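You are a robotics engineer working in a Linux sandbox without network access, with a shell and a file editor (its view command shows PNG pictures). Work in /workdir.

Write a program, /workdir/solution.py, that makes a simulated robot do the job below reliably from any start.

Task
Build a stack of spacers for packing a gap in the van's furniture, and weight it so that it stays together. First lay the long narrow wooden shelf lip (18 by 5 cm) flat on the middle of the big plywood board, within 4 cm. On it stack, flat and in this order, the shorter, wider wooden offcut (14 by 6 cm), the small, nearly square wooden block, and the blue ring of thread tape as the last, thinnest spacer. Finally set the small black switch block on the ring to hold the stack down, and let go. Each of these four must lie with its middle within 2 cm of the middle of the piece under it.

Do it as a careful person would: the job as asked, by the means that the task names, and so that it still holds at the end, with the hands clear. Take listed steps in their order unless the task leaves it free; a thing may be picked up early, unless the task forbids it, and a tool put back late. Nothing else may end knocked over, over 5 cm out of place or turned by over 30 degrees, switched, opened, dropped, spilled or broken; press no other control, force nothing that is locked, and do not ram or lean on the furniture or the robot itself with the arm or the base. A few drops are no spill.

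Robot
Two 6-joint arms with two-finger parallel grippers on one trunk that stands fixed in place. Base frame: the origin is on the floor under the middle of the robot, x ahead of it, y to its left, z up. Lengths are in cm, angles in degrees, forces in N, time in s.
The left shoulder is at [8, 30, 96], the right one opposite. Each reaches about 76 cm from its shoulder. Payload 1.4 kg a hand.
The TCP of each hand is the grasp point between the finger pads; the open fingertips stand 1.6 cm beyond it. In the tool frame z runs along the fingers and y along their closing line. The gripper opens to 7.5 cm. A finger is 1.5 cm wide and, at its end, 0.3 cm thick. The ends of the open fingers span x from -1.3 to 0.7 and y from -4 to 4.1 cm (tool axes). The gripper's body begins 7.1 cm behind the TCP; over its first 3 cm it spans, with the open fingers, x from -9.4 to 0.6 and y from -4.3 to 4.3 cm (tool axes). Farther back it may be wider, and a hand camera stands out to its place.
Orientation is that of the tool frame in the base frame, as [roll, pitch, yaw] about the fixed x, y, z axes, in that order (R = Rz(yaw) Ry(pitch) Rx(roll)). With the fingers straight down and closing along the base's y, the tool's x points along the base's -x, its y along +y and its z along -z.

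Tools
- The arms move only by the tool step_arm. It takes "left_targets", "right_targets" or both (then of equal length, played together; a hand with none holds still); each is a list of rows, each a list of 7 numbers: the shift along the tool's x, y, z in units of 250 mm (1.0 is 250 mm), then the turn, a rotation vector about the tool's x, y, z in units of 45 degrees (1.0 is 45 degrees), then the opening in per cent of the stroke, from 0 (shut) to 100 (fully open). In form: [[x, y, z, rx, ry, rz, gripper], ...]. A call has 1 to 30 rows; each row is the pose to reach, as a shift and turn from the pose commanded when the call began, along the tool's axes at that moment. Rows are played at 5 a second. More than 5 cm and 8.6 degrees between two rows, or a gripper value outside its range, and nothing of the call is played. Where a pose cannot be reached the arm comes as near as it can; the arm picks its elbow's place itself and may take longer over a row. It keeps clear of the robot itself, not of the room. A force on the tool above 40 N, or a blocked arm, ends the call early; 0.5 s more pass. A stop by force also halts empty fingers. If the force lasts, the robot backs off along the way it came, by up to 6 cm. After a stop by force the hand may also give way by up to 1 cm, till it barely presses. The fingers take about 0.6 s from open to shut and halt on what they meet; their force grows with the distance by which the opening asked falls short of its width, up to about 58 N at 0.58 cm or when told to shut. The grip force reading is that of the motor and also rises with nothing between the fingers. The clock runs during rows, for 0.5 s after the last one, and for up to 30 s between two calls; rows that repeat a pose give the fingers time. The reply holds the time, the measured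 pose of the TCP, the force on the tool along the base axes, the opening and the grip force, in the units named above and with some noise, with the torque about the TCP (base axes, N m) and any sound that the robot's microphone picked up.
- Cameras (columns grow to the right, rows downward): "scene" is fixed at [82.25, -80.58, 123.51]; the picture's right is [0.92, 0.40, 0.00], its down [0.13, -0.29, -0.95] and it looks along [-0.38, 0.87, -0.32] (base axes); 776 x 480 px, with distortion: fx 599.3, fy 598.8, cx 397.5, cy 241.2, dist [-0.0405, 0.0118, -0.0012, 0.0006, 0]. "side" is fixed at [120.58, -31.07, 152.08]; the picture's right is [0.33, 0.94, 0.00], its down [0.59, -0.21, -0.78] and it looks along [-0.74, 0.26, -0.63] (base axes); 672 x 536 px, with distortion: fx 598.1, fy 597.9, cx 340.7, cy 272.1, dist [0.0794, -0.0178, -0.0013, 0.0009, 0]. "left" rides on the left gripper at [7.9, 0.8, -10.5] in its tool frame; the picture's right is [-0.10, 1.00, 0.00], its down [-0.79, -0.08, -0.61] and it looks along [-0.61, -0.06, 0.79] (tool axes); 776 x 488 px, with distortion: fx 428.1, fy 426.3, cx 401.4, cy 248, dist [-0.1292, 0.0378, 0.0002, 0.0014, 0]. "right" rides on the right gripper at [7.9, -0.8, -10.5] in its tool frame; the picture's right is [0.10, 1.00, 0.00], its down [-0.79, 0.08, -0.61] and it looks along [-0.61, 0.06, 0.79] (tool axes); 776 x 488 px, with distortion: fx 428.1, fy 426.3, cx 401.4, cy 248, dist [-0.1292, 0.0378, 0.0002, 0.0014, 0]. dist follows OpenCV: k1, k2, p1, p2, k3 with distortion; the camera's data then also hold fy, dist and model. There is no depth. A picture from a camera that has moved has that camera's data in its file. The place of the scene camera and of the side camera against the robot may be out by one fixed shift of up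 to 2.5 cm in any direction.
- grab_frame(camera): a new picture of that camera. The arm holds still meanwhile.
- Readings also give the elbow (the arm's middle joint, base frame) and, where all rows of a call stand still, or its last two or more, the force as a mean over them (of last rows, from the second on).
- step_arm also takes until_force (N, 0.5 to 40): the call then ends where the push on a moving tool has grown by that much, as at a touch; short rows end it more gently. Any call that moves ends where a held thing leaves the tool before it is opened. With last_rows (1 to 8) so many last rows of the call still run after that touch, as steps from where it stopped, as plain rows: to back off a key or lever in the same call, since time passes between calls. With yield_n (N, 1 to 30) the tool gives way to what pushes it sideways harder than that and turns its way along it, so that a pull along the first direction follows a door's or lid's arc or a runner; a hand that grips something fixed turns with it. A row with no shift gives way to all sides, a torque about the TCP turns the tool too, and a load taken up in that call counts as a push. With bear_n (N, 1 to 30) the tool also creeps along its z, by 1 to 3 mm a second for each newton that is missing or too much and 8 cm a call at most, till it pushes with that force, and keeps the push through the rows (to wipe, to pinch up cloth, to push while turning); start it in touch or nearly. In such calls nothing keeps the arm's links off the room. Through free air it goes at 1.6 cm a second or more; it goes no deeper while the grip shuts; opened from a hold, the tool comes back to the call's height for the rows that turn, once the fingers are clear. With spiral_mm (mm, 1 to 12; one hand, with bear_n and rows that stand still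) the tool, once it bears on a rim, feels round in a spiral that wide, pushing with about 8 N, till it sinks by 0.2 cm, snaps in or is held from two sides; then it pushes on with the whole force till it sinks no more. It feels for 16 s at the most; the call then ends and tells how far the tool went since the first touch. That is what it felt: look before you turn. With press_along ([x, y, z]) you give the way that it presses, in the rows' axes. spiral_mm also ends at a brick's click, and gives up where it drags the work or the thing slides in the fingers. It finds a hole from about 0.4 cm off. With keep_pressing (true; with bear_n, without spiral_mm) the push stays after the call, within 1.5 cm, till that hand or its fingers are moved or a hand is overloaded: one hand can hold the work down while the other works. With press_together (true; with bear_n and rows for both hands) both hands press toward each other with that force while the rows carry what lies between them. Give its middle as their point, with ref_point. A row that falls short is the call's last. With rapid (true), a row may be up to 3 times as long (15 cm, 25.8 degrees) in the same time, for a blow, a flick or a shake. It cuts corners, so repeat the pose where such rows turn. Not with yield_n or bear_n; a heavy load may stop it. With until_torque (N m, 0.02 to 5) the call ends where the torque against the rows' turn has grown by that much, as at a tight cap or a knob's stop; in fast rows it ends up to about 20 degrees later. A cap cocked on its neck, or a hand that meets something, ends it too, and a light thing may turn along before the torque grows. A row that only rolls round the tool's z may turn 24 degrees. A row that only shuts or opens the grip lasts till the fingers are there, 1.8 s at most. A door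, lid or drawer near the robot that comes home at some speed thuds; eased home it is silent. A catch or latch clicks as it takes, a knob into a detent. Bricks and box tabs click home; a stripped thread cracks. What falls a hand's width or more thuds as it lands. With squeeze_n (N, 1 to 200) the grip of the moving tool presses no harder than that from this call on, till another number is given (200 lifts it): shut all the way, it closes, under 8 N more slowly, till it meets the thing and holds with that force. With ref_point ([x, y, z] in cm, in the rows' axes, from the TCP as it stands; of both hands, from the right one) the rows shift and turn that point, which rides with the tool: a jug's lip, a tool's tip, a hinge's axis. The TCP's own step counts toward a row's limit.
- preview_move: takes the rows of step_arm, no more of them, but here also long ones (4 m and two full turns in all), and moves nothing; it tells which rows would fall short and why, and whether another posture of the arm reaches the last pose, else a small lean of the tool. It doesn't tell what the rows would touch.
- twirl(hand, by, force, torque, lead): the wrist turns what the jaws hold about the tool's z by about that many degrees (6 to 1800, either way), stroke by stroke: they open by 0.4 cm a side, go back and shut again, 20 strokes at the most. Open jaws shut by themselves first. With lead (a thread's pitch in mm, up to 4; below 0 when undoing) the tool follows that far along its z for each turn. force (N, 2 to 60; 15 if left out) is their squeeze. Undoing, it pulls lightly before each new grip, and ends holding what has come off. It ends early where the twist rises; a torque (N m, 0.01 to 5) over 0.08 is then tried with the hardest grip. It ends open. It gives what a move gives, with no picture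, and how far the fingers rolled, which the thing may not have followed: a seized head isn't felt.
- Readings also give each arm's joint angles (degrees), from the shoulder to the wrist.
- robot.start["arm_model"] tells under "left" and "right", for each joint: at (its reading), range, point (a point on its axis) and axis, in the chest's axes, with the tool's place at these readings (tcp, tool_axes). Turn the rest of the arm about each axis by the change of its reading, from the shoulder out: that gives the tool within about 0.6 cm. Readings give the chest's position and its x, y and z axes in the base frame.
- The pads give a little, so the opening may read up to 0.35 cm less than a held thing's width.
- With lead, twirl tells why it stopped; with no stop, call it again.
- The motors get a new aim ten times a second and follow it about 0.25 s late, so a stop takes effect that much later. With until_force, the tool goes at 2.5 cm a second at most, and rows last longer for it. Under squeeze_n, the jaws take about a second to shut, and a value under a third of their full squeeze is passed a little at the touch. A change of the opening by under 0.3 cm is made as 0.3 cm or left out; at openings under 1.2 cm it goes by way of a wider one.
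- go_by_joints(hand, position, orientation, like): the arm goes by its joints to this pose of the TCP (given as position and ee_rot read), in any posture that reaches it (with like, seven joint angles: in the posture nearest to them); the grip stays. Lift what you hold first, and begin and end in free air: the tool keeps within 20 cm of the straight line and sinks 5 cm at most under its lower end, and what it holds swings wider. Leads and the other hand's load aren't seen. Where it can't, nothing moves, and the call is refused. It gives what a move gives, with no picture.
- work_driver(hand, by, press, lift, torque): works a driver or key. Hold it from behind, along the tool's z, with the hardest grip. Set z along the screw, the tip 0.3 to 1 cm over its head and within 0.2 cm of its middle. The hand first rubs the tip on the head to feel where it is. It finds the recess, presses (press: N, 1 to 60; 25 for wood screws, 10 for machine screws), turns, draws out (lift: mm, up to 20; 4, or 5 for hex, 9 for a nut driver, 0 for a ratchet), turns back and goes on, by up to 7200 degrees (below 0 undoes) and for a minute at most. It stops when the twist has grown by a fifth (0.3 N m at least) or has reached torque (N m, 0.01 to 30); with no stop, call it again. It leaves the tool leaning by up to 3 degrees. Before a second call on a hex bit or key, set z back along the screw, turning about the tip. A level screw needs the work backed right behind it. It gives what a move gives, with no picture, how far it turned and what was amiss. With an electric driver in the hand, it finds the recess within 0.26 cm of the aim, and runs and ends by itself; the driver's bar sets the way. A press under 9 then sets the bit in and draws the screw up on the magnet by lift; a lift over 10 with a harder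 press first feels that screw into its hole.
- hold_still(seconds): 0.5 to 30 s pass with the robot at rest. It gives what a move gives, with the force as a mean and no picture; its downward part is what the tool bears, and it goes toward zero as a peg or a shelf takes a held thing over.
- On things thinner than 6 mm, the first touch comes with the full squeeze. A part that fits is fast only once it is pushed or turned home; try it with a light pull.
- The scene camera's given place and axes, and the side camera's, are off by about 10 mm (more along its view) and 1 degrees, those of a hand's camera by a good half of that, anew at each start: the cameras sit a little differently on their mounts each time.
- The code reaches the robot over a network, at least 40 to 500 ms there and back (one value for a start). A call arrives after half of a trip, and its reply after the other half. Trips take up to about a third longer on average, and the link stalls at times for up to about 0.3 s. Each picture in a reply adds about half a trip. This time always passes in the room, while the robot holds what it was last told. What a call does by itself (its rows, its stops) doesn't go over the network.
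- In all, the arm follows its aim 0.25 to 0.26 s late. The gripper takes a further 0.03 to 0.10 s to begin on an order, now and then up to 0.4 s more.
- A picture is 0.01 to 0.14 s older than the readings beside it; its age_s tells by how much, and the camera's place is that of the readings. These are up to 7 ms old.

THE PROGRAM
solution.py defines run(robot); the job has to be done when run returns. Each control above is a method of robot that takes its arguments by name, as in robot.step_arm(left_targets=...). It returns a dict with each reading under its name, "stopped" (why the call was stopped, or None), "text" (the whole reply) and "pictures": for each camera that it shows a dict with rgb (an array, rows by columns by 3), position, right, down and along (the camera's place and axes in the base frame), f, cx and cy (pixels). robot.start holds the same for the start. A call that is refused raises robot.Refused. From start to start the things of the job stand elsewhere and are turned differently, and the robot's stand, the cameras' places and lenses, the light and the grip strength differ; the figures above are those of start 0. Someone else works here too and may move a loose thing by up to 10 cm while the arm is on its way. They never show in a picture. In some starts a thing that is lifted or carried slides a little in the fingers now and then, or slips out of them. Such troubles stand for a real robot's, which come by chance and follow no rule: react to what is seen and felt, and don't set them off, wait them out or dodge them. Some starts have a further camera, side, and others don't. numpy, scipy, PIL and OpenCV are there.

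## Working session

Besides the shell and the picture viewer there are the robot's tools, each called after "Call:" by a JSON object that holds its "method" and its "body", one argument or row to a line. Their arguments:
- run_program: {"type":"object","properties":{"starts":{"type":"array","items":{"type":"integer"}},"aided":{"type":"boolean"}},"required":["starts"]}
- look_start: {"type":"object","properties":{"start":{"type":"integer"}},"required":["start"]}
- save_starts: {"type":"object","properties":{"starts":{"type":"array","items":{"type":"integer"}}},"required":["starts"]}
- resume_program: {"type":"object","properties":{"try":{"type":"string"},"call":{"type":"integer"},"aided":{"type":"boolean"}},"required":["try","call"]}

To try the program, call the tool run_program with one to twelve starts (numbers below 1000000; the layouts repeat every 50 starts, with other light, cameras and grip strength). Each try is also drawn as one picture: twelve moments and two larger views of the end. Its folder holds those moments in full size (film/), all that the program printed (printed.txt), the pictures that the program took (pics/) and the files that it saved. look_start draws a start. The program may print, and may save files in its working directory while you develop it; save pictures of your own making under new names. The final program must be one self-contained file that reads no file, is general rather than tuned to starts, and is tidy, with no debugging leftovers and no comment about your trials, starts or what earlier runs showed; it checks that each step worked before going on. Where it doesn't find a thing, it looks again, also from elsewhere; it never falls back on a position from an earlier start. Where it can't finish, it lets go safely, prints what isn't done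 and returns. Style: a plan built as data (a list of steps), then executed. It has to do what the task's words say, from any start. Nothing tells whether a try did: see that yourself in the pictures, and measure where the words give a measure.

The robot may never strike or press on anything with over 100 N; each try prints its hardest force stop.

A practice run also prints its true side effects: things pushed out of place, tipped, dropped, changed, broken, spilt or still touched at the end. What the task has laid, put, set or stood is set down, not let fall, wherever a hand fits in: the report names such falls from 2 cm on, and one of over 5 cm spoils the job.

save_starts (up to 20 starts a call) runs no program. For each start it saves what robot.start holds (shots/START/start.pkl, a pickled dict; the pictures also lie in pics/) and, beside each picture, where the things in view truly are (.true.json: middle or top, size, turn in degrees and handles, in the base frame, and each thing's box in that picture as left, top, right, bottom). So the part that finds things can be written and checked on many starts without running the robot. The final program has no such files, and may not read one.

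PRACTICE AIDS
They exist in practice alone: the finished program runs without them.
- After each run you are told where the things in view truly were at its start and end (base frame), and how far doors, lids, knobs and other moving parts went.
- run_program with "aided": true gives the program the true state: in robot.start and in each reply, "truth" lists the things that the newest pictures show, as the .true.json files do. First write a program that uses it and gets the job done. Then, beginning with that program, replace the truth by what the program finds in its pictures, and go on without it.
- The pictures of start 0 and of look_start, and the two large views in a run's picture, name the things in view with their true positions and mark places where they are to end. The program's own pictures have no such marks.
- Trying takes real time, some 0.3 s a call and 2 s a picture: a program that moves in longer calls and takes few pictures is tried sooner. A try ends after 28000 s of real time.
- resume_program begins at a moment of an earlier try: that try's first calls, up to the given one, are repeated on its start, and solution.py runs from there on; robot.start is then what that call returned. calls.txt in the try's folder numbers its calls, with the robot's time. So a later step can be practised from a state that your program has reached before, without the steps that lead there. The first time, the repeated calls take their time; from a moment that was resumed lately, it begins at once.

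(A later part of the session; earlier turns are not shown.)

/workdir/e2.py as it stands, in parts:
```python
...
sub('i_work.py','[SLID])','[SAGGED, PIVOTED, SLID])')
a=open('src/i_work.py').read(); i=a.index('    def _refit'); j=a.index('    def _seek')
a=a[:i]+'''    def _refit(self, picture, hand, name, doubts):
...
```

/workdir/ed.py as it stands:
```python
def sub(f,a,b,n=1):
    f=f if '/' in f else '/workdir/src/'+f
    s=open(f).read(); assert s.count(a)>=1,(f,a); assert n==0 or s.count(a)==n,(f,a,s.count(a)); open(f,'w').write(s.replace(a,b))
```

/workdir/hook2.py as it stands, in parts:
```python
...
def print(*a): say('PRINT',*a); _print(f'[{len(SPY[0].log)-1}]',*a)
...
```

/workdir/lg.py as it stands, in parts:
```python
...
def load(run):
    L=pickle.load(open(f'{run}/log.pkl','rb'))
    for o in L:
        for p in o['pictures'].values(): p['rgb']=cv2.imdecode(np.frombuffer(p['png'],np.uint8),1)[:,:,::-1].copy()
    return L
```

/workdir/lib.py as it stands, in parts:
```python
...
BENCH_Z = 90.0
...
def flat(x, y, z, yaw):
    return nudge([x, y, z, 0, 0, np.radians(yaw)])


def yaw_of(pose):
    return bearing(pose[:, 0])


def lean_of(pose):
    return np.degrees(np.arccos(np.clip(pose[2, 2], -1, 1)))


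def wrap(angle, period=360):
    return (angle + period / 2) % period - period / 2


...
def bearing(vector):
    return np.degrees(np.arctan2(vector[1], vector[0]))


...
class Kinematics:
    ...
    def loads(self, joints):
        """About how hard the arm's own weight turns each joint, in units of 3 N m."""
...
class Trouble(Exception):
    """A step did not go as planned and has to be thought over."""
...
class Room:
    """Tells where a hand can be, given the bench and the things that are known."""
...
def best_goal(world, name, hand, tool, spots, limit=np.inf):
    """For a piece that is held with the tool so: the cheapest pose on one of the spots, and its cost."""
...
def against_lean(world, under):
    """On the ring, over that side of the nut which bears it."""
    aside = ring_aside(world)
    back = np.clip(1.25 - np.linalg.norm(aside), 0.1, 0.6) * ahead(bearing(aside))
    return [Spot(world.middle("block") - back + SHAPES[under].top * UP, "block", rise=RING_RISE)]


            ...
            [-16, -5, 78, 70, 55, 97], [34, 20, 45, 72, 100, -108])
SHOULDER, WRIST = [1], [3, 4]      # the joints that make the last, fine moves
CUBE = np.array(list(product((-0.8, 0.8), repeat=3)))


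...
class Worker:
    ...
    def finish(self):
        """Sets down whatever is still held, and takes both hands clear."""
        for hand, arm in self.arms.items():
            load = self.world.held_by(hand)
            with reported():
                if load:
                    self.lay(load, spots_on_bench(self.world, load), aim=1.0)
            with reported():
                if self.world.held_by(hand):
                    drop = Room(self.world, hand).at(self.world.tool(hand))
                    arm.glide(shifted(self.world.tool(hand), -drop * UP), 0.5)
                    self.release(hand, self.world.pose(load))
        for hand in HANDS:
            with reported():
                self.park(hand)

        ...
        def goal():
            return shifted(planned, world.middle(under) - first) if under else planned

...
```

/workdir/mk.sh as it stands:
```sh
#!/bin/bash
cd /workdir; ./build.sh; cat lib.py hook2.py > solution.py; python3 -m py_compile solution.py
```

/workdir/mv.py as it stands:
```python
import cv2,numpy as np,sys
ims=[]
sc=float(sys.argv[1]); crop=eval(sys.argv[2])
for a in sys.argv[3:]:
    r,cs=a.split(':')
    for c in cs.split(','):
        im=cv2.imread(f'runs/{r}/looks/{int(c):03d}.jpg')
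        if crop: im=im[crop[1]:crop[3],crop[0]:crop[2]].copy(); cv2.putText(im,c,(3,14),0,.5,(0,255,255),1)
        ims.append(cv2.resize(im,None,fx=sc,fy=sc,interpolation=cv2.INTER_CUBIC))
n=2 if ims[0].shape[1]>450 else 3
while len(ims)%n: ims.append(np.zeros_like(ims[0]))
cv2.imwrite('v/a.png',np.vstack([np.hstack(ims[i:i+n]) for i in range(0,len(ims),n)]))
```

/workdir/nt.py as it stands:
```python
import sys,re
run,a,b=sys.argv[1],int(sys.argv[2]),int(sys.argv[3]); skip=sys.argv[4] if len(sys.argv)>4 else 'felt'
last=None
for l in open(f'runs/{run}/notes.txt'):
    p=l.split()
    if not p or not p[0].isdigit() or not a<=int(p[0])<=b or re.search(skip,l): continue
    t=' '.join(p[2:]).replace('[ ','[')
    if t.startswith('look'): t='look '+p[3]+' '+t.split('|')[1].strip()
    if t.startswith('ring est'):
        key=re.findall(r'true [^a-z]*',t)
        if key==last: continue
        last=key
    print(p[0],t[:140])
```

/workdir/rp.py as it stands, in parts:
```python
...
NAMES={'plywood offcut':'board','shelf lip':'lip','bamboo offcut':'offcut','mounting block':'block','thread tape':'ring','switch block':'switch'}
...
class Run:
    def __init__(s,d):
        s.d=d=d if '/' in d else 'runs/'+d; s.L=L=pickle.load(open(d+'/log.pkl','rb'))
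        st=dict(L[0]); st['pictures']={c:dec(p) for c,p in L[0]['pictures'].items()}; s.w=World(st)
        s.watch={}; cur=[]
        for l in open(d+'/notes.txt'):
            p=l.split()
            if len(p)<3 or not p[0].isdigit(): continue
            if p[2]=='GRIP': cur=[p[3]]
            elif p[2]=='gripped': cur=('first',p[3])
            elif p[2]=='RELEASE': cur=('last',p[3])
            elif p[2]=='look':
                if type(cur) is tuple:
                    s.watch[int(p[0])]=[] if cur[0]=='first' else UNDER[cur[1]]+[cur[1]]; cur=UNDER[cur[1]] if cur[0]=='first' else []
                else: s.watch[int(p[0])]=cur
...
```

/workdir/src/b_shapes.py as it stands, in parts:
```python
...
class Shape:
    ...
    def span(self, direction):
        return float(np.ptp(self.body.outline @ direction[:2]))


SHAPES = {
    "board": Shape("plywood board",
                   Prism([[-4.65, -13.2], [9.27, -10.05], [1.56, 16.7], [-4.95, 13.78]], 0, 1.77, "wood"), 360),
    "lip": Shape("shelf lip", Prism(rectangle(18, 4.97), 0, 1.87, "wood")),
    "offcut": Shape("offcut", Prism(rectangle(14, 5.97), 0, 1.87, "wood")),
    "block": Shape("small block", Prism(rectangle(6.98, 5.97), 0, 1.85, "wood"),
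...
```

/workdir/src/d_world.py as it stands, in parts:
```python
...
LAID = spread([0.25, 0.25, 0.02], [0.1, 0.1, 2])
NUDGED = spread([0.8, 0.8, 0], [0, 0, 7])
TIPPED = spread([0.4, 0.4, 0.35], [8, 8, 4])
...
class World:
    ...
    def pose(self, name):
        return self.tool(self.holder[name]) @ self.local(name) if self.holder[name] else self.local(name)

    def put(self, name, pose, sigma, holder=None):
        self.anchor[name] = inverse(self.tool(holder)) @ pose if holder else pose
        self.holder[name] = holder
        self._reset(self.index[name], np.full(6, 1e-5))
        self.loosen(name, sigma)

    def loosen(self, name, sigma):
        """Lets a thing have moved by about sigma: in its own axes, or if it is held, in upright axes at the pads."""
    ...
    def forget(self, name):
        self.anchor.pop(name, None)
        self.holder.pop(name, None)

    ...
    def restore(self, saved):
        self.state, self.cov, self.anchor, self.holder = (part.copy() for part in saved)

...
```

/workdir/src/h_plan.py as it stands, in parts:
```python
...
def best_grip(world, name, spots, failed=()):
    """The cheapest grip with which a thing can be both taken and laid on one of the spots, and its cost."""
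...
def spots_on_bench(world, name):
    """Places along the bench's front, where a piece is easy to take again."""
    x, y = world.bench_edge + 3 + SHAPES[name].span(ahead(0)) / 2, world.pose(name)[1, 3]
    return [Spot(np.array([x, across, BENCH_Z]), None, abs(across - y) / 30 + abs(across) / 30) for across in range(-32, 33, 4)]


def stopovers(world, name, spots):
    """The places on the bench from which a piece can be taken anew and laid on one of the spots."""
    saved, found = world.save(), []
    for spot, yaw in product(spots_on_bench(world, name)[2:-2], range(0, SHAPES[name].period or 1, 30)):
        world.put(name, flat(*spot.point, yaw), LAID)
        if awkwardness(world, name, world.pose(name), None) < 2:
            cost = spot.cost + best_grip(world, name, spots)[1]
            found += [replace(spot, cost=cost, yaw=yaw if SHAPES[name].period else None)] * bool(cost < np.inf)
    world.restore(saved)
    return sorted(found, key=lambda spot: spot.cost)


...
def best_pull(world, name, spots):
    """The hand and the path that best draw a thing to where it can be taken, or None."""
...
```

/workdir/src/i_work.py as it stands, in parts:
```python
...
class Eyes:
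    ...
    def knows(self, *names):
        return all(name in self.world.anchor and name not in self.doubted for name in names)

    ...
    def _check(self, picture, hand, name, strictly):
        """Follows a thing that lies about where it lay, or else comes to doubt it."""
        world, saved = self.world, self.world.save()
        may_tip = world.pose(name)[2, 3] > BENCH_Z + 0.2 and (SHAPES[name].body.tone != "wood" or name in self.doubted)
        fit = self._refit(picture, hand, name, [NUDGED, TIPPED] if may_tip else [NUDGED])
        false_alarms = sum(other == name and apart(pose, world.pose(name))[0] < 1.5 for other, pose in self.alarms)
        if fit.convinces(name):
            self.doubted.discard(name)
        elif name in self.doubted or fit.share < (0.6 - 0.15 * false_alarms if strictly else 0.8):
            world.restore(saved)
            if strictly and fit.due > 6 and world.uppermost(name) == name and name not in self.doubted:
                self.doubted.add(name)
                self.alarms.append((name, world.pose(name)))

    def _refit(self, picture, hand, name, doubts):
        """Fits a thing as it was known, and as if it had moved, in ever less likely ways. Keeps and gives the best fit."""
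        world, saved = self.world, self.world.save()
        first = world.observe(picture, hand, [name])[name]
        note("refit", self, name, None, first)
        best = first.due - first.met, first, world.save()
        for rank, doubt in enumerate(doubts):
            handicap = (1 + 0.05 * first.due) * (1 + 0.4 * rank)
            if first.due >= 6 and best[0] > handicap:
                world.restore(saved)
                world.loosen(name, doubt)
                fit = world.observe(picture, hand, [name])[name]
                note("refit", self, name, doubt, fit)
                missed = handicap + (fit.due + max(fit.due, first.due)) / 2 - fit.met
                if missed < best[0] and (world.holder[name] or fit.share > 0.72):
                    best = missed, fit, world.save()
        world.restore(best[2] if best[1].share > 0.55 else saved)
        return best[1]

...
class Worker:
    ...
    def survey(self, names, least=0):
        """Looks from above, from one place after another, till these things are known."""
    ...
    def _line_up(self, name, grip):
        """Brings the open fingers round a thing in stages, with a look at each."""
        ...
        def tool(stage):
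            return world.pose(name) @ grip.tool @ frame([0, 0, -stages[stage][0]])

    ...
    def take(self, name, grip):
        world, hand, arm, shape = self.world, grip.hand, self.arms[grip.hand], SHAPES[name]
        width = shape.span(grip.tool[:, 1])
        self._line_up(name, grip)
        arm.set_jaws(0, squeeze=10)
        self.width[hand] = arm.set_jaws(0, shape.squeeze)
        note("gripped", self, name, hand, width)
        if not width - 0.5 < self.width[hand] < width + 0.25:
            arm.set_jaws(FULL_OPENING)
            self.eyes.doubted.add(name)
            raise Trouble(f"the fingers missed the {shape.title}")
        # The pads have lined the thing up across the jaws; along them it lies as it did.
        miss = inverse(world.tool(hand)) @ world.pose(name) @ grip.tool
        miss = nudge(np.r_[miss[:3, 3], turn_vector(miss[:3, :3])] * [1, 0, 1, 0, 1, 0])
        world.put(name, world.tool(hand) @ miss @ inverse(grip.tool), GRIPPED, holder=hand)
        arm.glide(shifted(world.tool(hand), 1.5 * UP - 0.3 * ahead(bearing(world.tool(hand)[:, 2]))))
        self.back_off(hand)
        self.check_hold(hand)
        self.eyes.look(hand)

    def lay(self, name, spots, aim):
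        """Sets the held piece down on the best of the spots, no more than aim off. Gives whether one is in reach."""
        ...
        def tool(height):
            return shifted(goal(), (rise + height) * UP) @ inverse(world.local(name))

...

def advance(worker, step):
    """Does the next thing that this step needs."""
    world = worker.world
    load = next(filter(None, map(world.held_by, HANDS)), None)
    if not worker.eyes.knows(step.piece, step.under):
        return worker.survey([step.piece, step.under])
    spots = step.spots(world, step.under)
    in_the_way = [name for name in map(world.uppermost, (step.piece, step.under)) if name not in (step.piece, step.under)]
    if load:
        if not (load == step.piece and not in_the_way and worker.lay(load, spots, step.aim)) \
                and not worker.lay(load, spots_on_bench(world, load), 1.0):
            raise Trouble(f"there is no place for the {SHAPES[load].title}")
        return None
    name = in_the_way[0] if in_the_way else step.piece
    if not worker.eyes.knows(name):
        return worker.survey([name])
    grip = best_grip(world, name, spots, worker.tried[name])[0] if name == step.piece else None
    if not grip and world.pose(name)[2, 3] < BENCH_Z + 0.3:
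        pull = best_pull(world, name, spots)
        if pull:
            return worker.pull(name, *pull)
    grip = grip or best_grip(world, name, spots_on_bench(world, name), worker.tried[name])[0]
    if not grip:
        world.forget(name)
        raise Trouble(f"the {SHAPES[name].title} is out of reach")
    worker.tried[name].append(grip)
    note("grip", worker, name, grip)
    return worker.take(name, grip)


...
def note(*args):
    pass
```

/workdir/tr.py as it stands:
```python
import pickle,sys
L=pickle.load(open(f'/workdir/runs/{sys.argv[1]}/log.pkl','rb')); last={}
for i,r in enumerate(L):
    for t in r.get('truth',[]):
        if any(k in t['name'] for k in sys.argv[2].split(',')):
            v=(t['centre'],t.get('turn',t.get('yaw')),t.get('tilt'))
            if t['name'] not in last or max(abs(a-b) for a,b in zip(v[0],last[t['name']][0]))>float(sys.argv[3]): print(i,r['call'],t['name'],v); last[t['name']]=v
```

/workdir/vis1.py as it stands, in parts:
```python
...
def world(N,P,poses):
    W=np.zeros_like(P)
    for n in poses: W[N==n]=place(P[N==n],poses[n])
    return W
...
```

```bash
cd /workdir && OMP_NUM_THREADS=1 python3 mv.py 0.62 None 023_start21:179,224,237 023_start20:180; python3 nt.py 023_start20 170 195 'felt' | cut -c1-130
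```

```text
171 look l blo=6/13 N9/14 swi=3/10 N10/10 rin=11/23 N24/24
171 lineup 7.5 [-1.24 0.18 0.38] 1.1
174 look l blo=3/10 N8/9 swi=8/11 N9/10 rin=21/27 N27/27
174 lineup 3.2 [-0.77 -0.2 0.15] 0.8
177 look l rin=26/26
177 lineup 3.2 [-0.16 -0.06 -0.01] 0.3
180 look l rin=10/21 N12/21 boa=11/21 N19/20 DOUBT ['ring']
180 PRINT Trouble: the tape ring is no longer where it was
184 look l blo=5/22 N22/22 rin=3/9 N8/8 boa=12/30 N29/30
184 GRIP ring left at [53.02 -0.25 89.99] yaw 0 hd -21 tilt 55 short 0.7 edge 46.5
187 look l rin=15/22 N23/23
187 lineup 7.5 [-0.49 -0.26 0.24] 0.4
190 look l blo=8/14 N12/13 rin=26/26
190 lineup 3.2 [-0.34 -0.03 -0.1 ] 0.4
193 look l off=9/21 N17/21 rin=20/22 N19/23
193 lineup 0 [-0.3 -0.02 -0.01] 0.4
195 look l rin=20/21
195 lineup 0 [0.09 0.06 0.02] 0.1[ WARN:0@0.011] global loadsave.cpp:275 findDecoder imread_('runs/023_start21/looks/224.jpg'): can't open/read file: check file path/integrity
Traceback (most recent call last):
  File "/workdir/mv.py", line 9, in <module>
    ims.append(cv2.resize(im,None,fx=sc,fy=sc,interpolation=cv2.INTER_CUBIC))
               ~~~~~~~~~~^^^^^^^^^^^^^^^^^^^^^^^^^^^^^^^^^^^^^^^^^^^^^^^^^^^
cv2.error: OpenCV(4.12.0) /io/opencv/modules/imgproc/src/resize.cpp:4208: error: (-215:Assertion failed) !ssize.empty() in function 'resize'
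```

```bash
cd /workdir && OMP_NUM_THREADS=1 python3 mv.py 0.62 None 023_start21:179,213,218,223 023_start20:177,180; python3 tr.py 023_start21 switch 0.3 | cut -c1-250
```

```text
0 start switch block ([43.0, 17.0, 91.5], 90.0, 0)
224 step_arm switch block ([43.8, 16.3, 91.5], 122.0, 0)
235 step_arm switch block ([49.2, 23.7, 91.5], 120.0, 0)
254 step_arm switch block ([48.8, 23.7, 92.4], 119.0, 1)
255 step_arm switch block ([47.2, 26.7, 95.1], 119.0, 1)
257 step_arm switch block ([47.2, 26.7, 104.1], 119.0, 1)
258 step_arm switch block ([56.5, 3.6, 104.6], 152.0, 0)
261 step_arm switch block ([56.7, 3.5, 101.9], 152.0, 2)
262 step_arm switch block ([56.6, 3.4, 102.5], 152.0, 1)
264 step_arm switch block ([56.8, 3.1, 101.9], 152.0, 1)
265 step_arm switch block ([56.9, 3.1, 101.5], 152.0, 2)
```

View /workdir/v/a.png

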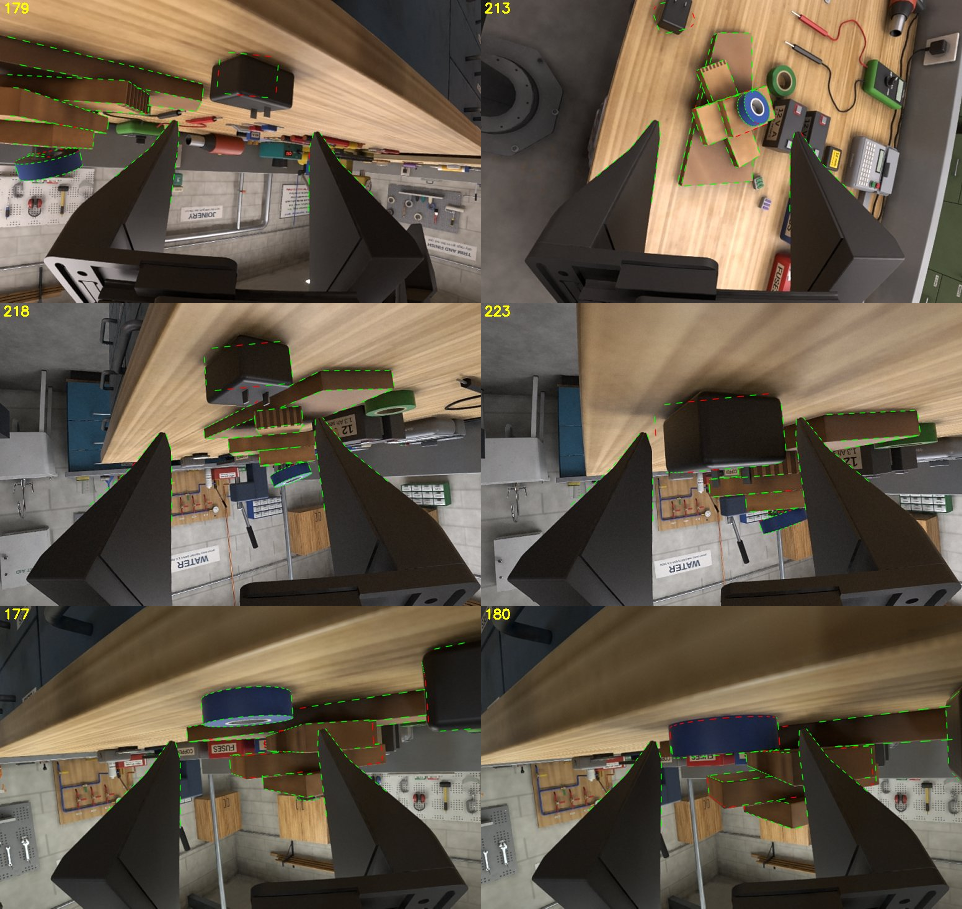

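```bash
cd /workdir && cat > d3.py <<'E'
import rp,glob,pickle,re
from lib import *
rows=[]
for d in sorted(glob.glob('runs/02[0-3]*')):
    L=pickle.load(open(d+'/log.pkl','rb')); T={}
    G={int(l.split()[0]):l for l in open(d+'/notes.txt') if ' GRIP ' in l}
    for i,r in enumerate(L):
        for t in r.get('truth',[]):
            if t['name'] in rp.NAMES: T[rp.NAMES[t['name']]]=t
        if i in G:
            n=G[i].split()[3]; yaw=float(re.search(r'yaw (-?\d+)',G[i]).group(1))
            if n!='ring' and n in T:
                key=[k for k in T[n] if 'turn' in k or 'yaw' in k][0]
                rows.append((n,abs(wrap(yaw-T[n][key],180)),d[6:].replace('_start','.')+f':{i}'))
for n in ('lip','offcut','block','switch'):
    e=[r[1] for r in rows if r[0]==n]; print(n,len(e),np.percentile(e,[50,90]),[(r[2],int(r[1])) for r in rows if r[0]==n and r[1]>8])
E
OMP_NUM_THREADS=1 python3 d3.py
```

```text
lip 44 [0. 1.] []
offcut 37 [0. 1.] []
block 38 [0. 1.] []
switch 55 [0. 1.] [('23.21:176', 54), ('23.21:213', 54)]
```

```bash
cd /workdir && python3 - <<'E'
from ed import sub
sub('src/i_work.py','''        fit = self._refit(picture, hand, name, [NUDGED, TIPPED] if may_tip else [NUDGED])
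''','''        turns = (-60, -30, 30, 60, 90) if name == "switch" and strictly else ()     # from afar its turn is hard to tell
        fit = self._refit(picture, hand, name, [NUDGED, TIPPED] if may_tip else [NUDGED], turns)
''')
sub('src/i_work.py','''    def _refit(self, picture, hand, name, doubts):''','''    def _refit(self, picture, hand, name, doubts, turns=()):''')
sub('src/i_work.py','''        for rank, doubt in enumerate(doubts):
            handicap = (1 + 0.05 * first.due) * (1 + 0.4 * rank)
            if first.due >= 6 and best[0] > handicap:
                world.restore(saved)
                world.loosen(name, doubt)
''','''        for rank, (doubt, yaw) in enumerate([*product(doubts, [0]), *product([NUDGED], turns)]):
            handicap = (1 + 0.05 * first.due) * (1 + 0.4 * min(rank, 2))
            if first.due >= 6 and best[0] > handicap:
                world.restore(saved)
                if yaw:
                    world.put(name, world.pose(name) @ flat(0, 0, 0, yaw), LAID)
                world.loosen(name, doubt)
''')
sub('src/i_work.py','''(world.holder[name] or fit.share > 0.72):''','''(world.holder[name] or fit.share > (0.85 if yaw else 0.72)):''')
sub('src/i_work.py','''    spots = step.spots(world, step.under)
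    in_the_way = [name for name in map(world.uppermost, (step.piece, step.under)) if name not in (step.piece, step.under)]
    if load:
        if not (load == step.piece and not in_the_way and worker.lay(load, spots, step.aim)) \\
                and not worker.lay(load, spots_on_bench(world, load), 1.0):
            raise Trouble(f"there is no place for the {SHAPES[load].title}")
        return None
    name = in_the_way[0] if in_the_way else step.piece
    if not worker.eyes.knows(name):
        return worker.survey([name])
    grip = best_grip(world, name, spots, worker.tried[name])[0] if name == step.piece else None
    if not grip and world.pose(name)[2, 3] < BENCH_Z + 0.3:
        pull = best_pull(world, name, spots)
        if pull:
            return worker.pull(name, *pull)
    grip = grip or best_grip(world, name, spots_on_bench(world, name), worker.tried[name])[0]
    if not grip:
        world.forget(name)
        raise Trouble(f"the {SHAPES[name].title} is out of reach")
    worker.tried[name].append(grip)
    note("grip", worker, name, grip)
    return worker.take(name, grip)
''','''    in_the_way = [name for name in map(world.uppermost, (step.piece, step.under)) if name not in (step.piece, step.under)]
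    name = load or next(iter(in_the_way), step.piece)
    if not worker.eyes.knows(name):
        return worker.survey([name])
    for spots in destinations(world, name, None if in_the_way or name != step.piece else step):
        if load:
            if worker.lay(name, spots, step.aim if spots and spots[0].under else 1.0):
                return None
        elif grip := best_grip(world, name, spots, worker.tried[name])[0]:
            return worker.take(name, grip)
        elif pull := spots and world.pose(name)[2, 3] < BENCH_Z + 0.3 and best_pull(world, name, spots):
            return worker.pull(name, *pull)
    if not load:
        world.forget(name)
    raise Trouble(f"the {SHAPES[name].title} can't be brought to any place")
''')
sub('src/i_work.py','''def advance(worker, step):''','''def destinations(world, name, step):
    """Where a thing may go, the best first: to its place in the step if it has one, on its way there, or aside."""
    if step:
        spots = step.spots(world, step.under)
        yield spots
        yield stopovers(world, name, spots)
    yield spots_on_bench(world, name)


def advance(worker, step):''')
sub('src/i_work.py','''        width = shape.span(grip.tool[:, 1])
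        self._line_up(name, grip)
''','''        width = shape.span(grip.tool[:, 1])
        self.tried[name].append(grip)
        note("grip", self, name, grip)
        self._line_up(name, grip)
''')
E
python3 -V; ./build.sh; cat rv.py; sed -n '/^def best_pull/,$p' src/h_plan.py
```

```text
Python 3.13.15
"""replay looks and draw: rv.py SCALE RUN:call,call ..."""
import rp,sys,lib
from rp import *
src=open('hook2.py').read(); exec(src[src.index('def draw'):src.index('REFITS=[]')])
ims=[]; sc=float(sys.argv[1])
for a in sys.argv[2:]:
    r,cs=a.split(':'); R=Run(r)
    for c in map(int,cs.split(',')):
        e,w,h,watch,seek=R.setup(c); log=[]; last={}
        def nt(kind,k,*a):
            if kind=='look': last['pic']=a[1]
            else: log.append(f"{a[0][:3]}{ {id(None):'=',id(SLID):'S',id(SAGGED):'G',id(PIVOTED):'P',id(NUDGED):'N',id(TIPPED):'T'}.get(id(a[1]),'?')}{a[2].met:.0f}/{a[2].due:.0f}")
        lib.note=nt; e.look(h,watch=watch,seek=seek); T=R.truth(c)
        f=w.fits(last['pic'],h,['fingers'])['fingers']
        print(r,c,h,watch,' '.join(log),'doubt',e.doubted,'seated',e.seated,f'fingers {f.met:.0f}/{f.due:.0f}',{n:round(err(w,n,T) or 0,1) for n in watch})
        ims.append(cv2.resize(draw(w,last['pic'],h,str(c)),None,fx=sc,fy=sc,interpolation=cv2.INTER_AREA))
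n=2 if ims[0].shape[1]>400 else 3
if len(ims)==1: n=1
while len(ims)%n: ims.append(np.zeros_like(ims[0]))
cv2.imwrite('v/a.png',np.vstack([np.hstack(ims[i:i+n]) for i in range(0,len(ims),n)]))
def best_pull(world, name, spots):
    """The hand and the path that best draw a thing to where it can be taken, or None."""
    saved, best = world.save(), (None, np.inf)
    for hand, (hook, out, poses) in product(HANDS, list(pulls(world, name))):
        room = Room(world, hand, opening=0, without=name)
        if any(room.of_thing(name, shifted(pose, UP)) < min(0.9, room.of_thing(name, shifted(poses[0], UP))) for pose in poses):
            continue
        path = next(filter(None, (hook_path(room, hook, out, poses, tilt) for tilt in (36, 42, 46, 50))), None)
        if path and poses[-1][0, 3] > world.bench_edge + 6:
            world.put(name, poses[-1], LAID)
            cost = min(best_grip(world, name, spots)[1], np.linalg.norm(poses[-1][:3, 3] - room.shoulder))
            cost += apart(path[2], path[-1])[0] / 8
            world.restore(saved)
            best = ((hand, path), cost) if cost < best[1] else best
    return best[0]
```

```bash
cd /workdir && python3 - <<'E'
from ed import sub
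sub('src/i_work.py','''        yield spots
        yield stopovers(world, name, spots)
    yield spots_on_bench(world, name)
''','''        yield spots, step.aim
        yield stopovers(world, name, spots), ROUGHLY
    yield spots_on_bench(world, name), ROUGHLY
''')
sub('src/i_work.py','''    for spots in destinations(''','''    for spots, aim in destinations(''')
sub('src/i_work.py','''step.aim if spots and spots[0].under else 1.0)''','''aim)''')
sub('src/i_work.py','''spots_on_bench(self.world, load), aim=1.0)''','''spots_on_bench(self.world, load), ROUGHLY)''')
sub('src/i_work.py','''SHOULDER, WRIST = [1], [3, 4]      # the joints that make the last, fine moves
''','''SHOULDER, WRIST = [1], [3, 4]      # the joints that make the last, fine moves
ROUGHLY = 1.0                      # how exactly a thing is set down on the bench
''')
E
./build.sh; cat > d1.py <<'E'
import rp,sys,time,pickle
from lib import *
R=rp.Run('023_start26')
for i in (217,277):
    w=R.w; b=pickle.loads(R.L[i+1]['before']); w.restore(b['saved']); w.joints,w.loads,w.opening,w.bench_edge,w.given_seat=b['joints'],b['loads'],b['opening'],b['edge'],b['given_seat']
    t=time.time(); sp=against_lean(w,'ring'); so=stopovers(w,'switch',sp); print(len(so),f'{time.time()-t:.1f}s',[(s.point[1],s.yaw,round(s.cost,1)) for s in so[:8]])
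    g,c=best_grip(w,'switch',so)
    tl=w.pose('switch')@g.tool; goal,cc=best_goal(w,'switch',g.hand,g.tool,so); room=Room(w,g.hand)
    print(f"{g.hand} tilt {180-lean_of(tl):.0f} hd {bearing(tl[:,2]):.0f} cost {c:.1f} lay {cc:.1f} goal {goal[:3,3]} {yaw_of(goal):.0f}",f'{time.time()-t:.1f}s')
    print('pull',best_pull(w,'switch',sp) is not None)
E
OMP_NUM_THREADS=1 python3 d1.py | sed 's/np.float64//g'; OMP_NUM_THREADS=1 python3 rv.py 0.5 023_start21:179,218,220 023_start26:283,354,397
```

```text
62 41.8s [((0.0), 120, (2.5)), ((0.0), 30, (2.5)), ((4.0), 120, (2.6)), ((4.0), 30, (2.6)), ((8.0), 120, (2.6)), ((8.0), 30, (2.6)), ((12.0), 120, (2.6)), ((12.0), 30, (2.6))]
left tilt 43 hd -1 cost 2.8 lay 2.7 goal [51.79  0.   90.  ] 33 42.0s
pull False
62 42.0s [((0.0), 30, (2.2)), ((0.0), 120, (2.2)), ((4.0), 30, (2.2)), ((4.0), 120, (2.2)), ((8.0), 30, (2.3)), ((8.0), 120, (2.3)), ((-4.0), 30, (2.5)), ((-4.0), 120, (2.5))]
left tilt 43 hd -26 cost 2.4 lay 2.4 goal [51.79  0.   90.  ] 33 42.3s
pull False
023_start21 179 right ['switch'] swi=9/13 swiN10/14 swiN10/15 swiN10/14 swiN9/14 swiN14/14 swiN13/17 doubt set() seated {'right', 'left'} fingers 26/27 {'switch': 0.2}
023_start21 218 left ['switch'] swi=9/17 swiN12/17 swiN11/16 swiN14/18 swiN14/20 swiN12/16 swiN11/15 doubt {'switch'} seated {'right', 'left'} fingers 30/31 {'switch': 0.7}
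023_start21 220 left ['switch'] swi=15/21 swiN19/23 swiN14/19 swiN18/22 swiN15/21 swiN18/18 swiN14/19 doubt set() seated {'right', 'left'} fingers 30/31 {'switch': 0.2}
023_start26 283 right ['switch'] swi=13/14 doubt set() seated {'right', 'left'} fingers 24/25 {'switch': 0.1}
023_start26 354 right ['switch'] swi=10/16 swiN16/16 doubt set() seated {'right', 'left'} fingers 24/25 {'switch': 0.1}
023_start26 397 right ['switch'] swi=15/16 doubt set() seated {'right', 'left'} fingers 25/25 {'switch': 0.1}
```

```bash
cd /workdir && sed -i 's/spots_on_bench(world, name)\[2:-2\]/spots_on_bench(world, name)[2:-2:2]/' src/h_plan.py && ./mk.sh && cp -r src src_025
```

```text
(no output)
```

Call:
{"method": "run_program", "body": {
  "starts": [20,26,29,21,31,32,33,34],
  "aided": true
}}

```text
start 20: the program ran to its end; ended at 1407 s after 459 calls; force stops 4, the hardest at 40 N; side effects: none; picture: runs/025_start20/film.png
truly, at the start (base frame, cm): shelf lip middle [63.8, 29.1, 90.9], turned -76.0 degrees; plywood offcut middle [65.7, -1.8, 90.9], turned 42.0 degrees; bamboo offcut middle [60.0, -28.2, 90.9], turned 180.0 degrees; mounting block middle [53.0, -12.0, 90.9], turned 90.0 degrees; thread tape middle [53.0, 0.0, 90.8], turned 90.0 degrees; switch block middle [53.0, 12.0, 91.5], turned 90.0 degrees; first pronged nut middle [53.0, -12.0, 92.5], slid to 0.0 (shut 0.0, open 0.8); strip fuse middle [77.0, 37.0, 90.6], turned -93.0 degrees; relays drawer middle [68.5, -9.3, 74.8], slid to 0.0 (shut 0.0, open 36.8); wire connector middle [77.0, -12.0, 90.8], turned -60.0 degrees; pliers drawer middle [68.8, -57.8, 76.5], slid to 0.0 (shut 0.0, open 36.8); strip fuse middle [81.0, 37.0, 90.6], turned -93.0 degrees; insulating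 tape middle [77.0, 9.0, 90.9], turned -90.0 degrees; wire connector middle [80.0, -16.0, 90.8], turned -100.0 degrees; main bench second door middle [51.9, 39.2, 48.4], turned to 0.0 degrees (shut 0.0, open 105.0); test probe middle [81.5, 24.5, 90.5], turned 180.0 degrees
truly, at the end (base frame, cm): shelf lip middle [63.6, 29.1, 90.9], turned -75.0 degrees; plywood offcut middle [65.7, -1.8, 90.9], turned 42.0 degrees; bamboo offcut middle [60.0, -28.2, 90.9], turned 180.0 degrees; mounting block middle [53.0, -12.0, 90.9], turned 90.0 degrees; thread tape middle [53.0, 0.0, 90.8], turned 90.0 degrees; switch block middle [53.0, 12.0, 91.5], turned 90.0 degrees; first pronged nut middle [53.0, -12.0, 92.5], slid to 0.0 (shut 0.0, open 0.8); strip fuse middle [77.0, 37.0, 90.6], turned -93.0 degrees
truly, parts that move: first pronged nut slides from 0 (shut) to 8 (open) mm: 0 at the start, 0 to 0 on the way, 0 at the end; relays drawer slides from 0 (shut) to 368 (open) mm: 0 at the start, 0 to 0 on the way, 0 at the end; pliers drawer slides from 0 (shut) to 368 (open) mm: 0 at the start, 0 to 0 on the way, 0 at the end; main bench second door turns from 0 (shut) to 105 (open) degrees: 0 at the start, 0 to 0 on the way, 0 at the end
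[19] Trouble: the shelf lip has been moved
[24] Trouble: the left arm was stopped: stopped in row 19 (left hand): the force on the tool passed its limit at 40 N (the readings are from after the stop); the commanded pose is now the measured one
[25] Trouble: the left arm was stopped: stopped in row 3 (left hand): the force on the tool passed its limit at 40 N (the readings are from after the stop); the commanded pose is now the measured one
[31] Trouble: the left arm was stopped: stopped in row 2 (left hand): the force on the tool passed its limit at 40 N (the readings are from after the stop); the commanded pose is now the measured one
[37] Trouble: the left arm was stopped: stopped in row 19 (left hand): the force on the tool passed its limit at 40 N (the readings are from after the stop); the commanded pose is now the measured one
[459] Not done: the shelf lip on the plywood board
[459] Not done: the offcut on the shelf lip
[459] Not done: the small block on the offcut
[459] Not done: the tape ring on the small block
[459] Not done: the switch block on the tape ring

start 26: the program ran to its end; ended at 384 s after 211 calls; force stops 0; side effects: none; picture: runs/025_start26/film.png
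truly, at the start (base frame, cm): shelf lip middle [64.9, 32.1, 90.9], turned 126.0 degrees; plywood offcut middle [65.7, 3.2, 90.9], turned 42.0 degrees; bamboo offcut middle [60.8, -25.4, 90.9], turned 180.0 degrees; mounting block middle [53.0, -7.0, 90.9], turned 90.0 degrees; thread tape middle [53.0, 5.0, 90.8], turned 90.0 degrees; switch block middle [53.0, 17.0, 91.5], turned 90.0 degrees; first pronged nut middle [53.0, -7.0, 92.5], slid to 0.0 (shut 0.0, open 0.8); pliers drawer middle [68.8, -52.8, 76.5], slid to 0.0 (shut 0.0, open 36.8); strip fuse middle [77.0, 42.0, 90.6], turned -93.0 degrees; insulating tape middle [77.0, 14.0, 90.9], turned -90.0 degrees; relays drawer middle [68.5, -4.3, 74.8], slid to 0.0 (shut 0.0, open 36.8); test probe middle [81.5, 29.5, 90.5], turned 180.0 degrees; strip fuse middle [81.0, 42.0, 90.6], turned -93.0 degrees; test probe middle [81.5, 22.5, 90.5], turned -180.0 degrees; wire connector middle [77.0, -7.0, 90.8], turned -60.0 degrees; wire connector middle [80.0, -11.0, 90.8], turned -100.0 degrees
truly, at the end (base frame, cm): shelf lip middle [64.0, 3.2, 92.7], turned 144.0 degrees; plywood offcut middle [65.7, 3.2, 90.9], turned 42.0 degrees; bamboo offcut middle [63.8, 3.3, 94.6], turned -138.0 degrees; mounting block middle [63.2, 3.0, 96.5], turned 65.0 degrees; thread tape middle [63.6, 3.6, 99.2], turned 94.0 degrees; switch block middle [63.1, 2.5, 101.5], turned 65.0 degrees; first pronged nut middle [63.2, 3.0, 98.1], slid to 0.0 (shut 0.0, open 0.8); strip fuse middle [77.0, 42.0, 90.6], turned -93.0 degrees
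truly, parts that move: first pronged nut slides from 0 (shut) to 8 (open) mm: 0 at the start, 0 to 0 on the way, 0 at the end; pliers drawer slides from 0 (shut) to 368 (open) mm: 0 at the start, 0 to 0 on the way, 0 at the end; relays drawer slides from 0 (shut) to 368 (open) mm: 0 at the start, 0 to 0 on the way, 0 at the end
[20] Trouble: the shelf lip has been moved

start 29: the program ran to its end; ended at 329 s after 207 calls; force stops 0; side effects: none; picture: runs/025_start29/film.png
truly, at the start (base frame, cm): shelf lip middle [61.7, 22.0, 90.9], turned 162.0 degrees; plywood offcut middle [65.7, -6.8, 90.9], turned 42.0 degrees; bamboo offcut middle [56.4, -31.8, 90.9], turned 180.0 degrees; mounting block middle [53.0, -17.0, 90.9], turned 90.0 degrees; thread tape middle [53.0, -5.0, 90.8], turned 90.0 degrees; switch block middle [53.0, 7.0, 91.5], turned 90.0 degrees; first pronged nut middle [53.0, -17.0, 92.5], slid to 0.0 (shut 0.0, open 0.8); relays drawer middle [68.5, -14.3, 74.8], slid to 0.0 (shut 0.0, open 36.8); strip fuse middle [77.0, 32.0, 90.6], turned -93.0 degrees; wire connector middle [77.0, -17.0, 90.8], turned -60.0 degrees; wire connector middle [80.0, -21.0, 90.8], turned -100.0 degrees; strip fuse middle [81.0, 32.0, 90.6], turned -93.0 degrees; main bench second door middle [51.9, 34.2, 48.4], turned to 0.0 degrees (shut 0.0, open 105.0); test probe middle [81.5, 19.5, 90.5], turned 180.0 degrees
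truly, at the end (base frame, cm): shelf lip middle [64.3, -6.4, 92.7], turned 148.0 degrees; plywood offcut middle [65.7, -6.8, 90.9], turned 42.0 degrees; bamboo offcut middle [63.5, -6.4, 94.6], turned -145.0 degrees; mounting block middle [63.2, -6.2, 96.5], turned 113.0 degrees; thread tape middle [63.4, -5.4, 99.2], turned 84.0 degrees; switch block middle [63.5, -6.6, 101.5], turned 113.0 degrees; first pronged nut middle [63.2, -6.2, 98.1], slid to 0.0 (shut 0.0, open 0.8); strip fuse middle [77.0, 32.0, 90.6], turned -93.0 degrees
truly, parts that move: first pronged nut slides from 0 (shut) to 8 (open) mm: 0 at the start, 0 to 0 on the way, 0 at the end; relays drawer slides from 0 (shut) to 368 (open) mm: 0 at the start, 0 to 0 on the way, 0 at the end; main bench second door turns from 0 (shut) to 105 (open) degrees: 0 at the start, 0 to 0 on the way, 0 at the end; pliers drawer slides from 0 (shut) to 368 (open) mm: 0 at the start, 0 to 0 on the way, 0 at the end

start 21: the program ran to its end; ended at 456 s after 231 calls; force stops 0; side effects: none; picture: runs/025_start21/film.png
truly, at the start (base frame, cm): shelf lip middle [49.1, 34.3, 90.9], turned -160.0 degrees; plywood offcut middle [55.7, 3.2, 90.9], turned 42.0 degrees; bamboo offcut middle [46.7, -21.2, 90.9], turned 180.0 degrees; mounting block middle [43.0, -7.0, 90.9], turned 90.0 degrees; thread tape middle [43.0, 5.0, 90.8], turned 90.0 degrees; switch block middle [43.0, 17.0, 91.5], turned 90.0 degrees; first pronged nut middle [43.0, -7.0, 92.5], slid to 0.0 (shut 0.0, open 0.8); pliers drawer middle [58.8, -52.8, 76.5], slid to 0.0 (shut 0.0, open 36.8); strip fuse middle [67.0, 42.0, 90.6], turned -93.0 degrees; insulating tape middle [67.0, 14.0, 90.9], turned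 -90.0 degrees; relays drawer middle [58.5, -4.3, 74.8], slid to 0.0 (shut 0.0, open 36.8); test probe middle [71.5, 29.5, 90.5], turned 180.0 degrees; strip fuse middle [71.0, 42.0, 90.6], turned -93.0 degrees; wire connector middle [67.0, -7.0, 90.8], turned -60.0 degrees; test probe middle [71.5, 22.5, 90.5], turned -180.0 degrees; wire connector middle [70.0, -11.0, 90.8], turned -100.0 degrees
truly, at the end (base frame, cm): shelf lip middle [56.2, 4.4, 92.7], turned 129.0 degrees; plywood offcut middle [55.8, 3.2, 90.9], turned 42.0 degrees; bamboo offcut middle [56.3, 4.5, 94.6], turned -146.0 degrees; mounting block middle [56.3, 4.7, 96.5], turned 35.0 degrees; thread tape middle [56.3, 5.5, 99.2], turned 98.0 degrees; switch block middle [56.3, 4.4, 101.5], turned 63.0 degrees; strip fuse middle [67.0, 42.0, 90.6], turned -93.0 degrees; first pronged nut middle [56.3, 4.7, 98.1], slid to 0.0 (shut 0.0, open 0.8); strip fuse middle [71.0, 42.0, 90.6], turned -93.0 degrees; puck light middle [68.0, -55.0, 90.8], turned -90.0 degrees; test probe middle [71.5, 29.5, 90.5], turned 180.0 degrees; pliers drawer middle [58.8, -52.8, 76.5], slid to 0.0 (shut 0.0, open 36.8); insulating tape middle [67.0, 14.0, 90.9], turned -90.0 degrees; test probe middle [71.5, 22.5, 90.5], turned -180.0 degrees; cable lug middle [75.0, 39.9, 90.7], turned -75.0 degrees; wire connector middle [70.0, -11.0, 90.8], turned -100.0 degrees
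truly, parts that move: first pronged nut slides from 0 (shut) to 8 (open) mm: 0 at the start, 0 to 0 on the way, 0 at the end; pliers drawer slides from 0 (shut) to 368 (open) mm: 0 at the start, 0 to 0 on the way, 0 at the end; relays drawer slides from 0 (shut) to 368 (open) mm: 0 at the start, 0 to 0 on the way, 0 at the end

start 31: the program ran to its end; ended at 549 s after 274 calls; force stops 0; side effects: none; picture: runs/025_start31/film.png
truly, at the start (base frame, cm): shelf lip middle [56.8, 36.9, 90.9], turned -62.0 degrees; plywood offcut middle [60.7, -1.8, 90.9], turned 42.0 degrees; bamboo offcut middle [54.4, -33.6, 90.9], turned 180.0 degrees; mounting block middle [48.0, -12.0, 90.9], turned 90.0 degrees; thread tape middle [48.0, 0.0, 90.8], turned 90.0 degrees; switch block middle [48.0, 12.0, 91.5], turned 90.0 degrees; first pronged nut middle [48.0, -12.0, 92.5], slid to 0.0 (shut 0.0, open 0.8); relays drawer middle [63.5, -9.3, 74.8], slid to 0.0 (shut 0.0, open 36.8); strip fuse middle [72.0, 37.0, 90.6], turned -93.0 degrees; main bench second door middle [46.9, 39.2, 48.4], turned to 0.0 degrees (shut 0.0, open 105.0); pliers drawer middle [63.8, -57.8, 76.5], slid to 0.0 (shut 0.0, open 36.8)
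truly, at the end (base frame, cm): shelf lip middle [59.6, -1.5, 92.7], turned -55.0 degrees; plywood offcut middle [60.7, -1.8, 90.9], turned 42.0 degrees; bamboo offcut middle [59.6, -1.4, 94.6], turned -139.0 degrees; mounting block middle [59.5, -1.2, 96.5], turned 41.0 degrees; thread tape middle [59.8, -0.4, 99.2], turned 82.0 degrees; switch block middle [59.8, -1.5, 101.5], turned 118.0 degrees; strip fuse middle [72.0, 37.0, 90.6], turned -93.0 degrees; first pronged nut middle [59.5, -1.2, 98.1], slid to 0.0 (shut 0.0, open 0.8); strip fuse middle [76.0, 37.0, 90.6], turned -93.0 degrees; wire connector middle [72.0, -12.0, 90.8], turned -60.0 degrees; pliers drawer middle [63.8, -57.8, 76.5], slid to 0.0 (shut 0.0, open 36.8)
truly, parts that move: first pronged nut slides from 0 (shut) to 8 (open) mm: 0 at the start, 0 to 0 on the way, 0 at the end; relays drawer slides from 0 (shut) to 368 (open) mm: 0 at the start, 0 to 0 on the way, 0 at the end; main bench second door turns from 0 (shut) to 105 (open) degrees: 0 at the start, 0 to 0 on the way, 0 at the end; pliers drawer slides from 0 (shut) to 368 (open) mm: 0 at the start, 0 to 0 on the way, 0 at the end
[132] Trouble: the fingers don't get round the offcut
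[136] Trouble: the offcut is no longer where it was

start 32: the program ran to its end; ended at 859 s after 336 calls; force stops 0; side effects: none; picture: runs/025_start32/film.png
truly, at the start (base frame, cm): shelf lip middle [50.9, 23.0, 90.9], turned 72.0 degrees; plywood offcut middle [60.7, -6.8, 90.9], turned 42.0 degrees; bamboo offcut middle [50.0, -33.9, 90.9], turned 180.0 degrees; mounting block middle [48.0, -17.0, 90.9], turned 90.0 degrees; thread tape middle [48.0, -5.0, 90.8], turned 90.0 degrees; switch block middle [48.0, 7.0, 91.5], turned 90.0 degrees; first pronged nut middle [48.0, -17.0, 92.5], slid to 0.0 (shut 0.0, open 0.8); relays drawer middle [63.5, -14.3, 74.8], slid to 0.0 (shut 0.0, open 36.8); strip fuse middle [72.0, 32.0, 90.6], turned -93.0 degrees; main bench second door middle [46.9, 34.2, 48.4], turned to 0.0 degrees (shut 0.0, open 105.0); wire connector middle [72.0, -17.0, 90.8], turned -60.0 degrees
truly, at the end (base frame, cm): shelf lip middle [61.6, -6.7, 92.7], turned -10.0 degrees; plywood offcut middle [60.8, -6.8, 90.9], turned 42.0 degrees; bamboo offcut middle [61.6, -6.8, 94.6], turned -158.0 degrees; mounting block middle [45.2, -17.4, 90.9], turned 91.0 degrees; thread tape middle [48.0, -5.0, 90.8], turned 90.0 degrees; switch block middle [48.0, 7.0, 91.5], turned 90.0 degrees; first pronged nut middle [45.2, -17.4, 92.5], slid to 0.0 (shut 0.0, open 0.8); strip fuse middle [72.0, 32.0, 90.6], turned -93.0 degrees; strip fuse middle [76.0, 32.0, 90.6], turned -93.0 degrees; wire connector middle [72.0, -17.0, 90.8], turned -60.0 degrees; wire connector middle [75.0, -21.0, 90.8], turned -100.0 degrees; battery lead middle [71.5, 60.1, 90.9], turned -90.0 degrees
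truly, parts that move: first pronged nut slides from 0 (shut) to 8 (open) mm: 0 at the start, 0 to 0 on the way, 0 at the end; relays drawer slides from 0 (shut) to 368 (open) mm: 0 at the start, 0 to 0 on the way, 0 at the end; main bench second door turns from 0 (shut) to 105 (open) degrees: 0 at the start, 0 to 0 on the way, 0 at the end
[196] Trouble: the right arm was stopped: stopped in row 11 (right hand): the held thing left the tool; the commanded pose is now the measured one
[197] Trouble: the small block has slipped out of the fingers
[232] Trouble: the small block can't be brought to any place
[266] Trouble: the small block can't be brought to any place
[300] Trouble: the small block can't be brought to any place
[334] Trouble: the small block can't be brought to any place
[336] Not done: the small block on the offcut
[336] Not done: the tape ring on the small block
[336] Not done: the switch block on the tape ring

start 33: the program ran to its end; ended at 328 s after 192 calls; force stops 0; side effects: none; picture: runs/025_start33/film.png
truly, at the start (base frame, cm): shelf lip middle [54.4, 31.2, 90.9], turned 39.0 degrees; plywood offcut middle [60.7, -6.8, 90.9], turned 42.0 degrees; bamboo offcut middle [55.3, -30.9, 90.9], turned 180.0 degrees; mounting block middle [48.0, -17.0, 90.9], turned 90.0 degrees; thread tape middle [48.0, -5.0, 90.8], turned 90.0 degrees; switch block middle [48.0, 7.0, 91.5], turned 90.0 degrees; first pronged nut middle [48.0, -17.0, 92.5], slid to 0.0 (shut 0.0, open 0.8); relays drawer middle [63.5, -14.3, 74.8], slid to 0.0 (shut 0.0, open 36.8); strip fuse middle [72.0, 32.0, 90.6], turned -93.0 degrees; main bench second door middle [46.9, 34.2, 48.4], turned to 0.0 degrees (shut 0.0, open 105.0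); wire connector middle [72.0, -17.0, 90.8], turned -60.0 degrees
truly, at the end (base frame, cm): shelf lip middle [61.1, -6.4, 92.7], turned -33.0 degrees; plywood offcut middle [60.7, -6.8, 90.9], turned 42.0 degrees; bamboo offcut middle [61.3, -6.4, 94.6], turned -157.0 degrees; mounting block middle [61.7, -6.3, 96.5], turned 114.0 degrees; thread tape middle [62.0, -5.6, 99.2], turned 78.0 degrees; switch block middle [61.9, -6.7, 101.5], turned 113.0 degrees; strip fuse middle [72.0, 32.0, 90.6], turned -93.0 degrees; first pronged nut middle [61.7, -6.3, 98.1], slid to 0.0 (shut 0.0, open 0.8); strip fuse middle [76.0, 32.0, 90.6], turned -93.0 degrees; wire connector middle [72.0, -17.0, 90.8], turned -60.0 degrees; wire connector middle [75.0, -21.0, 90.8], turned -100.0 degrees; battery lead middle [71.5, 60.1, 90.9], turned -90.0 degrees
truly, parts that move: first pronged nut slides from 0 (shut) to 8 (open) mm: 0 at the start, 0 to 0 on the way, 0 at the end; relays drawer slides from 0 (shut) to 368 (open) mm: 0 at the start, 0 to 0 on the way, 0 at the end; main bench second door turns from 0 (shut) to 105 (open) degrees: 0 at the start, 0 to 0 on the way, 0 at the end

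start 34: the program ran to its end; ended at 410 s after 210 calls; force stops 0; side effects: none; picture: runs/025_start34/film.png
truly, at the start (base frame, cm): shelf lip middle [53.1, 30.0, 90.9], turned 39.0 degrees; plywood offcut middle [55.7, -1.8, 90.9], turned 42.0 degrees; bamboo offcut middle [44.8, -26.7, 90.9], turned 180.0 degrees; mounting block middle [43.0, -12.0, 90.9], turned 90.0 degrees; thread tape middle [43.0, 0.0, 90.8], turned 90.0 degrees; switch block middle [43.0, 12.0, 91.5], turned 90.0 degrees; first pronged nut middle [43.0, -12.0, 92.5], slid to 0.0 (shut 0.0, open 0.8); strip fuse middle [67.0, 37.0, 90.6], turned -93.0 degrees; relays drawer middle [58.5, -9.3, 74.8], slid to 0.0 (shut 0.0, open 36.8); wire connector middle [67.0, -12.0, 90.8], turned -60.0 degrees; strip fuse middle [71.0, 37.0, 90.6], turned -93.0 degrees; pliers drawer middle [58.8, -57.8, 76.5], slid to 0.0 (shut 0.0, open 36.8); wire connector middle [70.0, -16.0, 90.8], turned -100.0 degrees; insulating tape middle [67.0, 9.0, 90.9], turned -90.0 degrees; test probe middle [71.5, 24.5, 90.5], turned 180.0 degrees; main bench second door middle [41.9, 39.2, 48.4], turned to 0.0 degrees (shut 0.0, open 105.0)
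truly, at the end (base frame, cm): shelf lip middle [56.5, -1.7, 92.7], turned -56.0 degrees; plywood offcut middle [55.7, -1.8, 90.9], turned 42.0 degrees; bamboo offcut middle [56.6, -1.8, 94.6], turned -151.0 degrees; mounting block middle [56.8, -1.8, 96.5], turned 29.0 degrees; thread tape middle [56.8, -1.0, 99.2], turned 75.0 degrees; switch block middle [57.1, -2.4, 101.5], turned 58.0 degrees; strip fuse middle [67.0, 37.0, 90.6], turned -93.0 degrees; strip fuse middle [71.0, 37.0, 90.6], turned -93.0 degrees; first pronged nut middle [56.8, -1.8, 98.1], slid to 0.0 (shut 0.0, open 0.8); test probe middle [71.5, 24.5, 90.5], turned 180.0 degrees; cable lug middle [75.0, 34.9, 90.7], turned -75.0 degrees; wire connector middle [67.0, -12.0, 90.8], turned -60.0 degrees; wire connector middle [70.0, -16.0, 90.8], turned -100.0 degrees; puck light middle [68.0, -60.0, 90.8], turned -90.0 degrees; pliers drawer middle [58.8, -57.8, 76.5], slid to 0.0 (shut 0.0, open 36.8); test probe middle [71.5, 17.5, 90.5], turned -180.0 degrees
truly, parts that move: first pronged nut slides from 0 (shut) to 8 (open) mm: 0 at the start, 0 to 0 on the way, 0 at the end; relays drawer slides from 0 (shut) to 368 (open) mm: 0 at the start, 0 to 0 on the way, 0 at the end; pliers drawer slides from 0 (shut) to 368 (open) mm: 0 at the start, 0 to 0 on the way, 0 at the end; main bench second door turns from 0 (shut) to 105 (open) degrees: 0 at the start, 0 to 0 on the way, 0 at the end
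[95] Trouble: the small block can't be brought to any place
```

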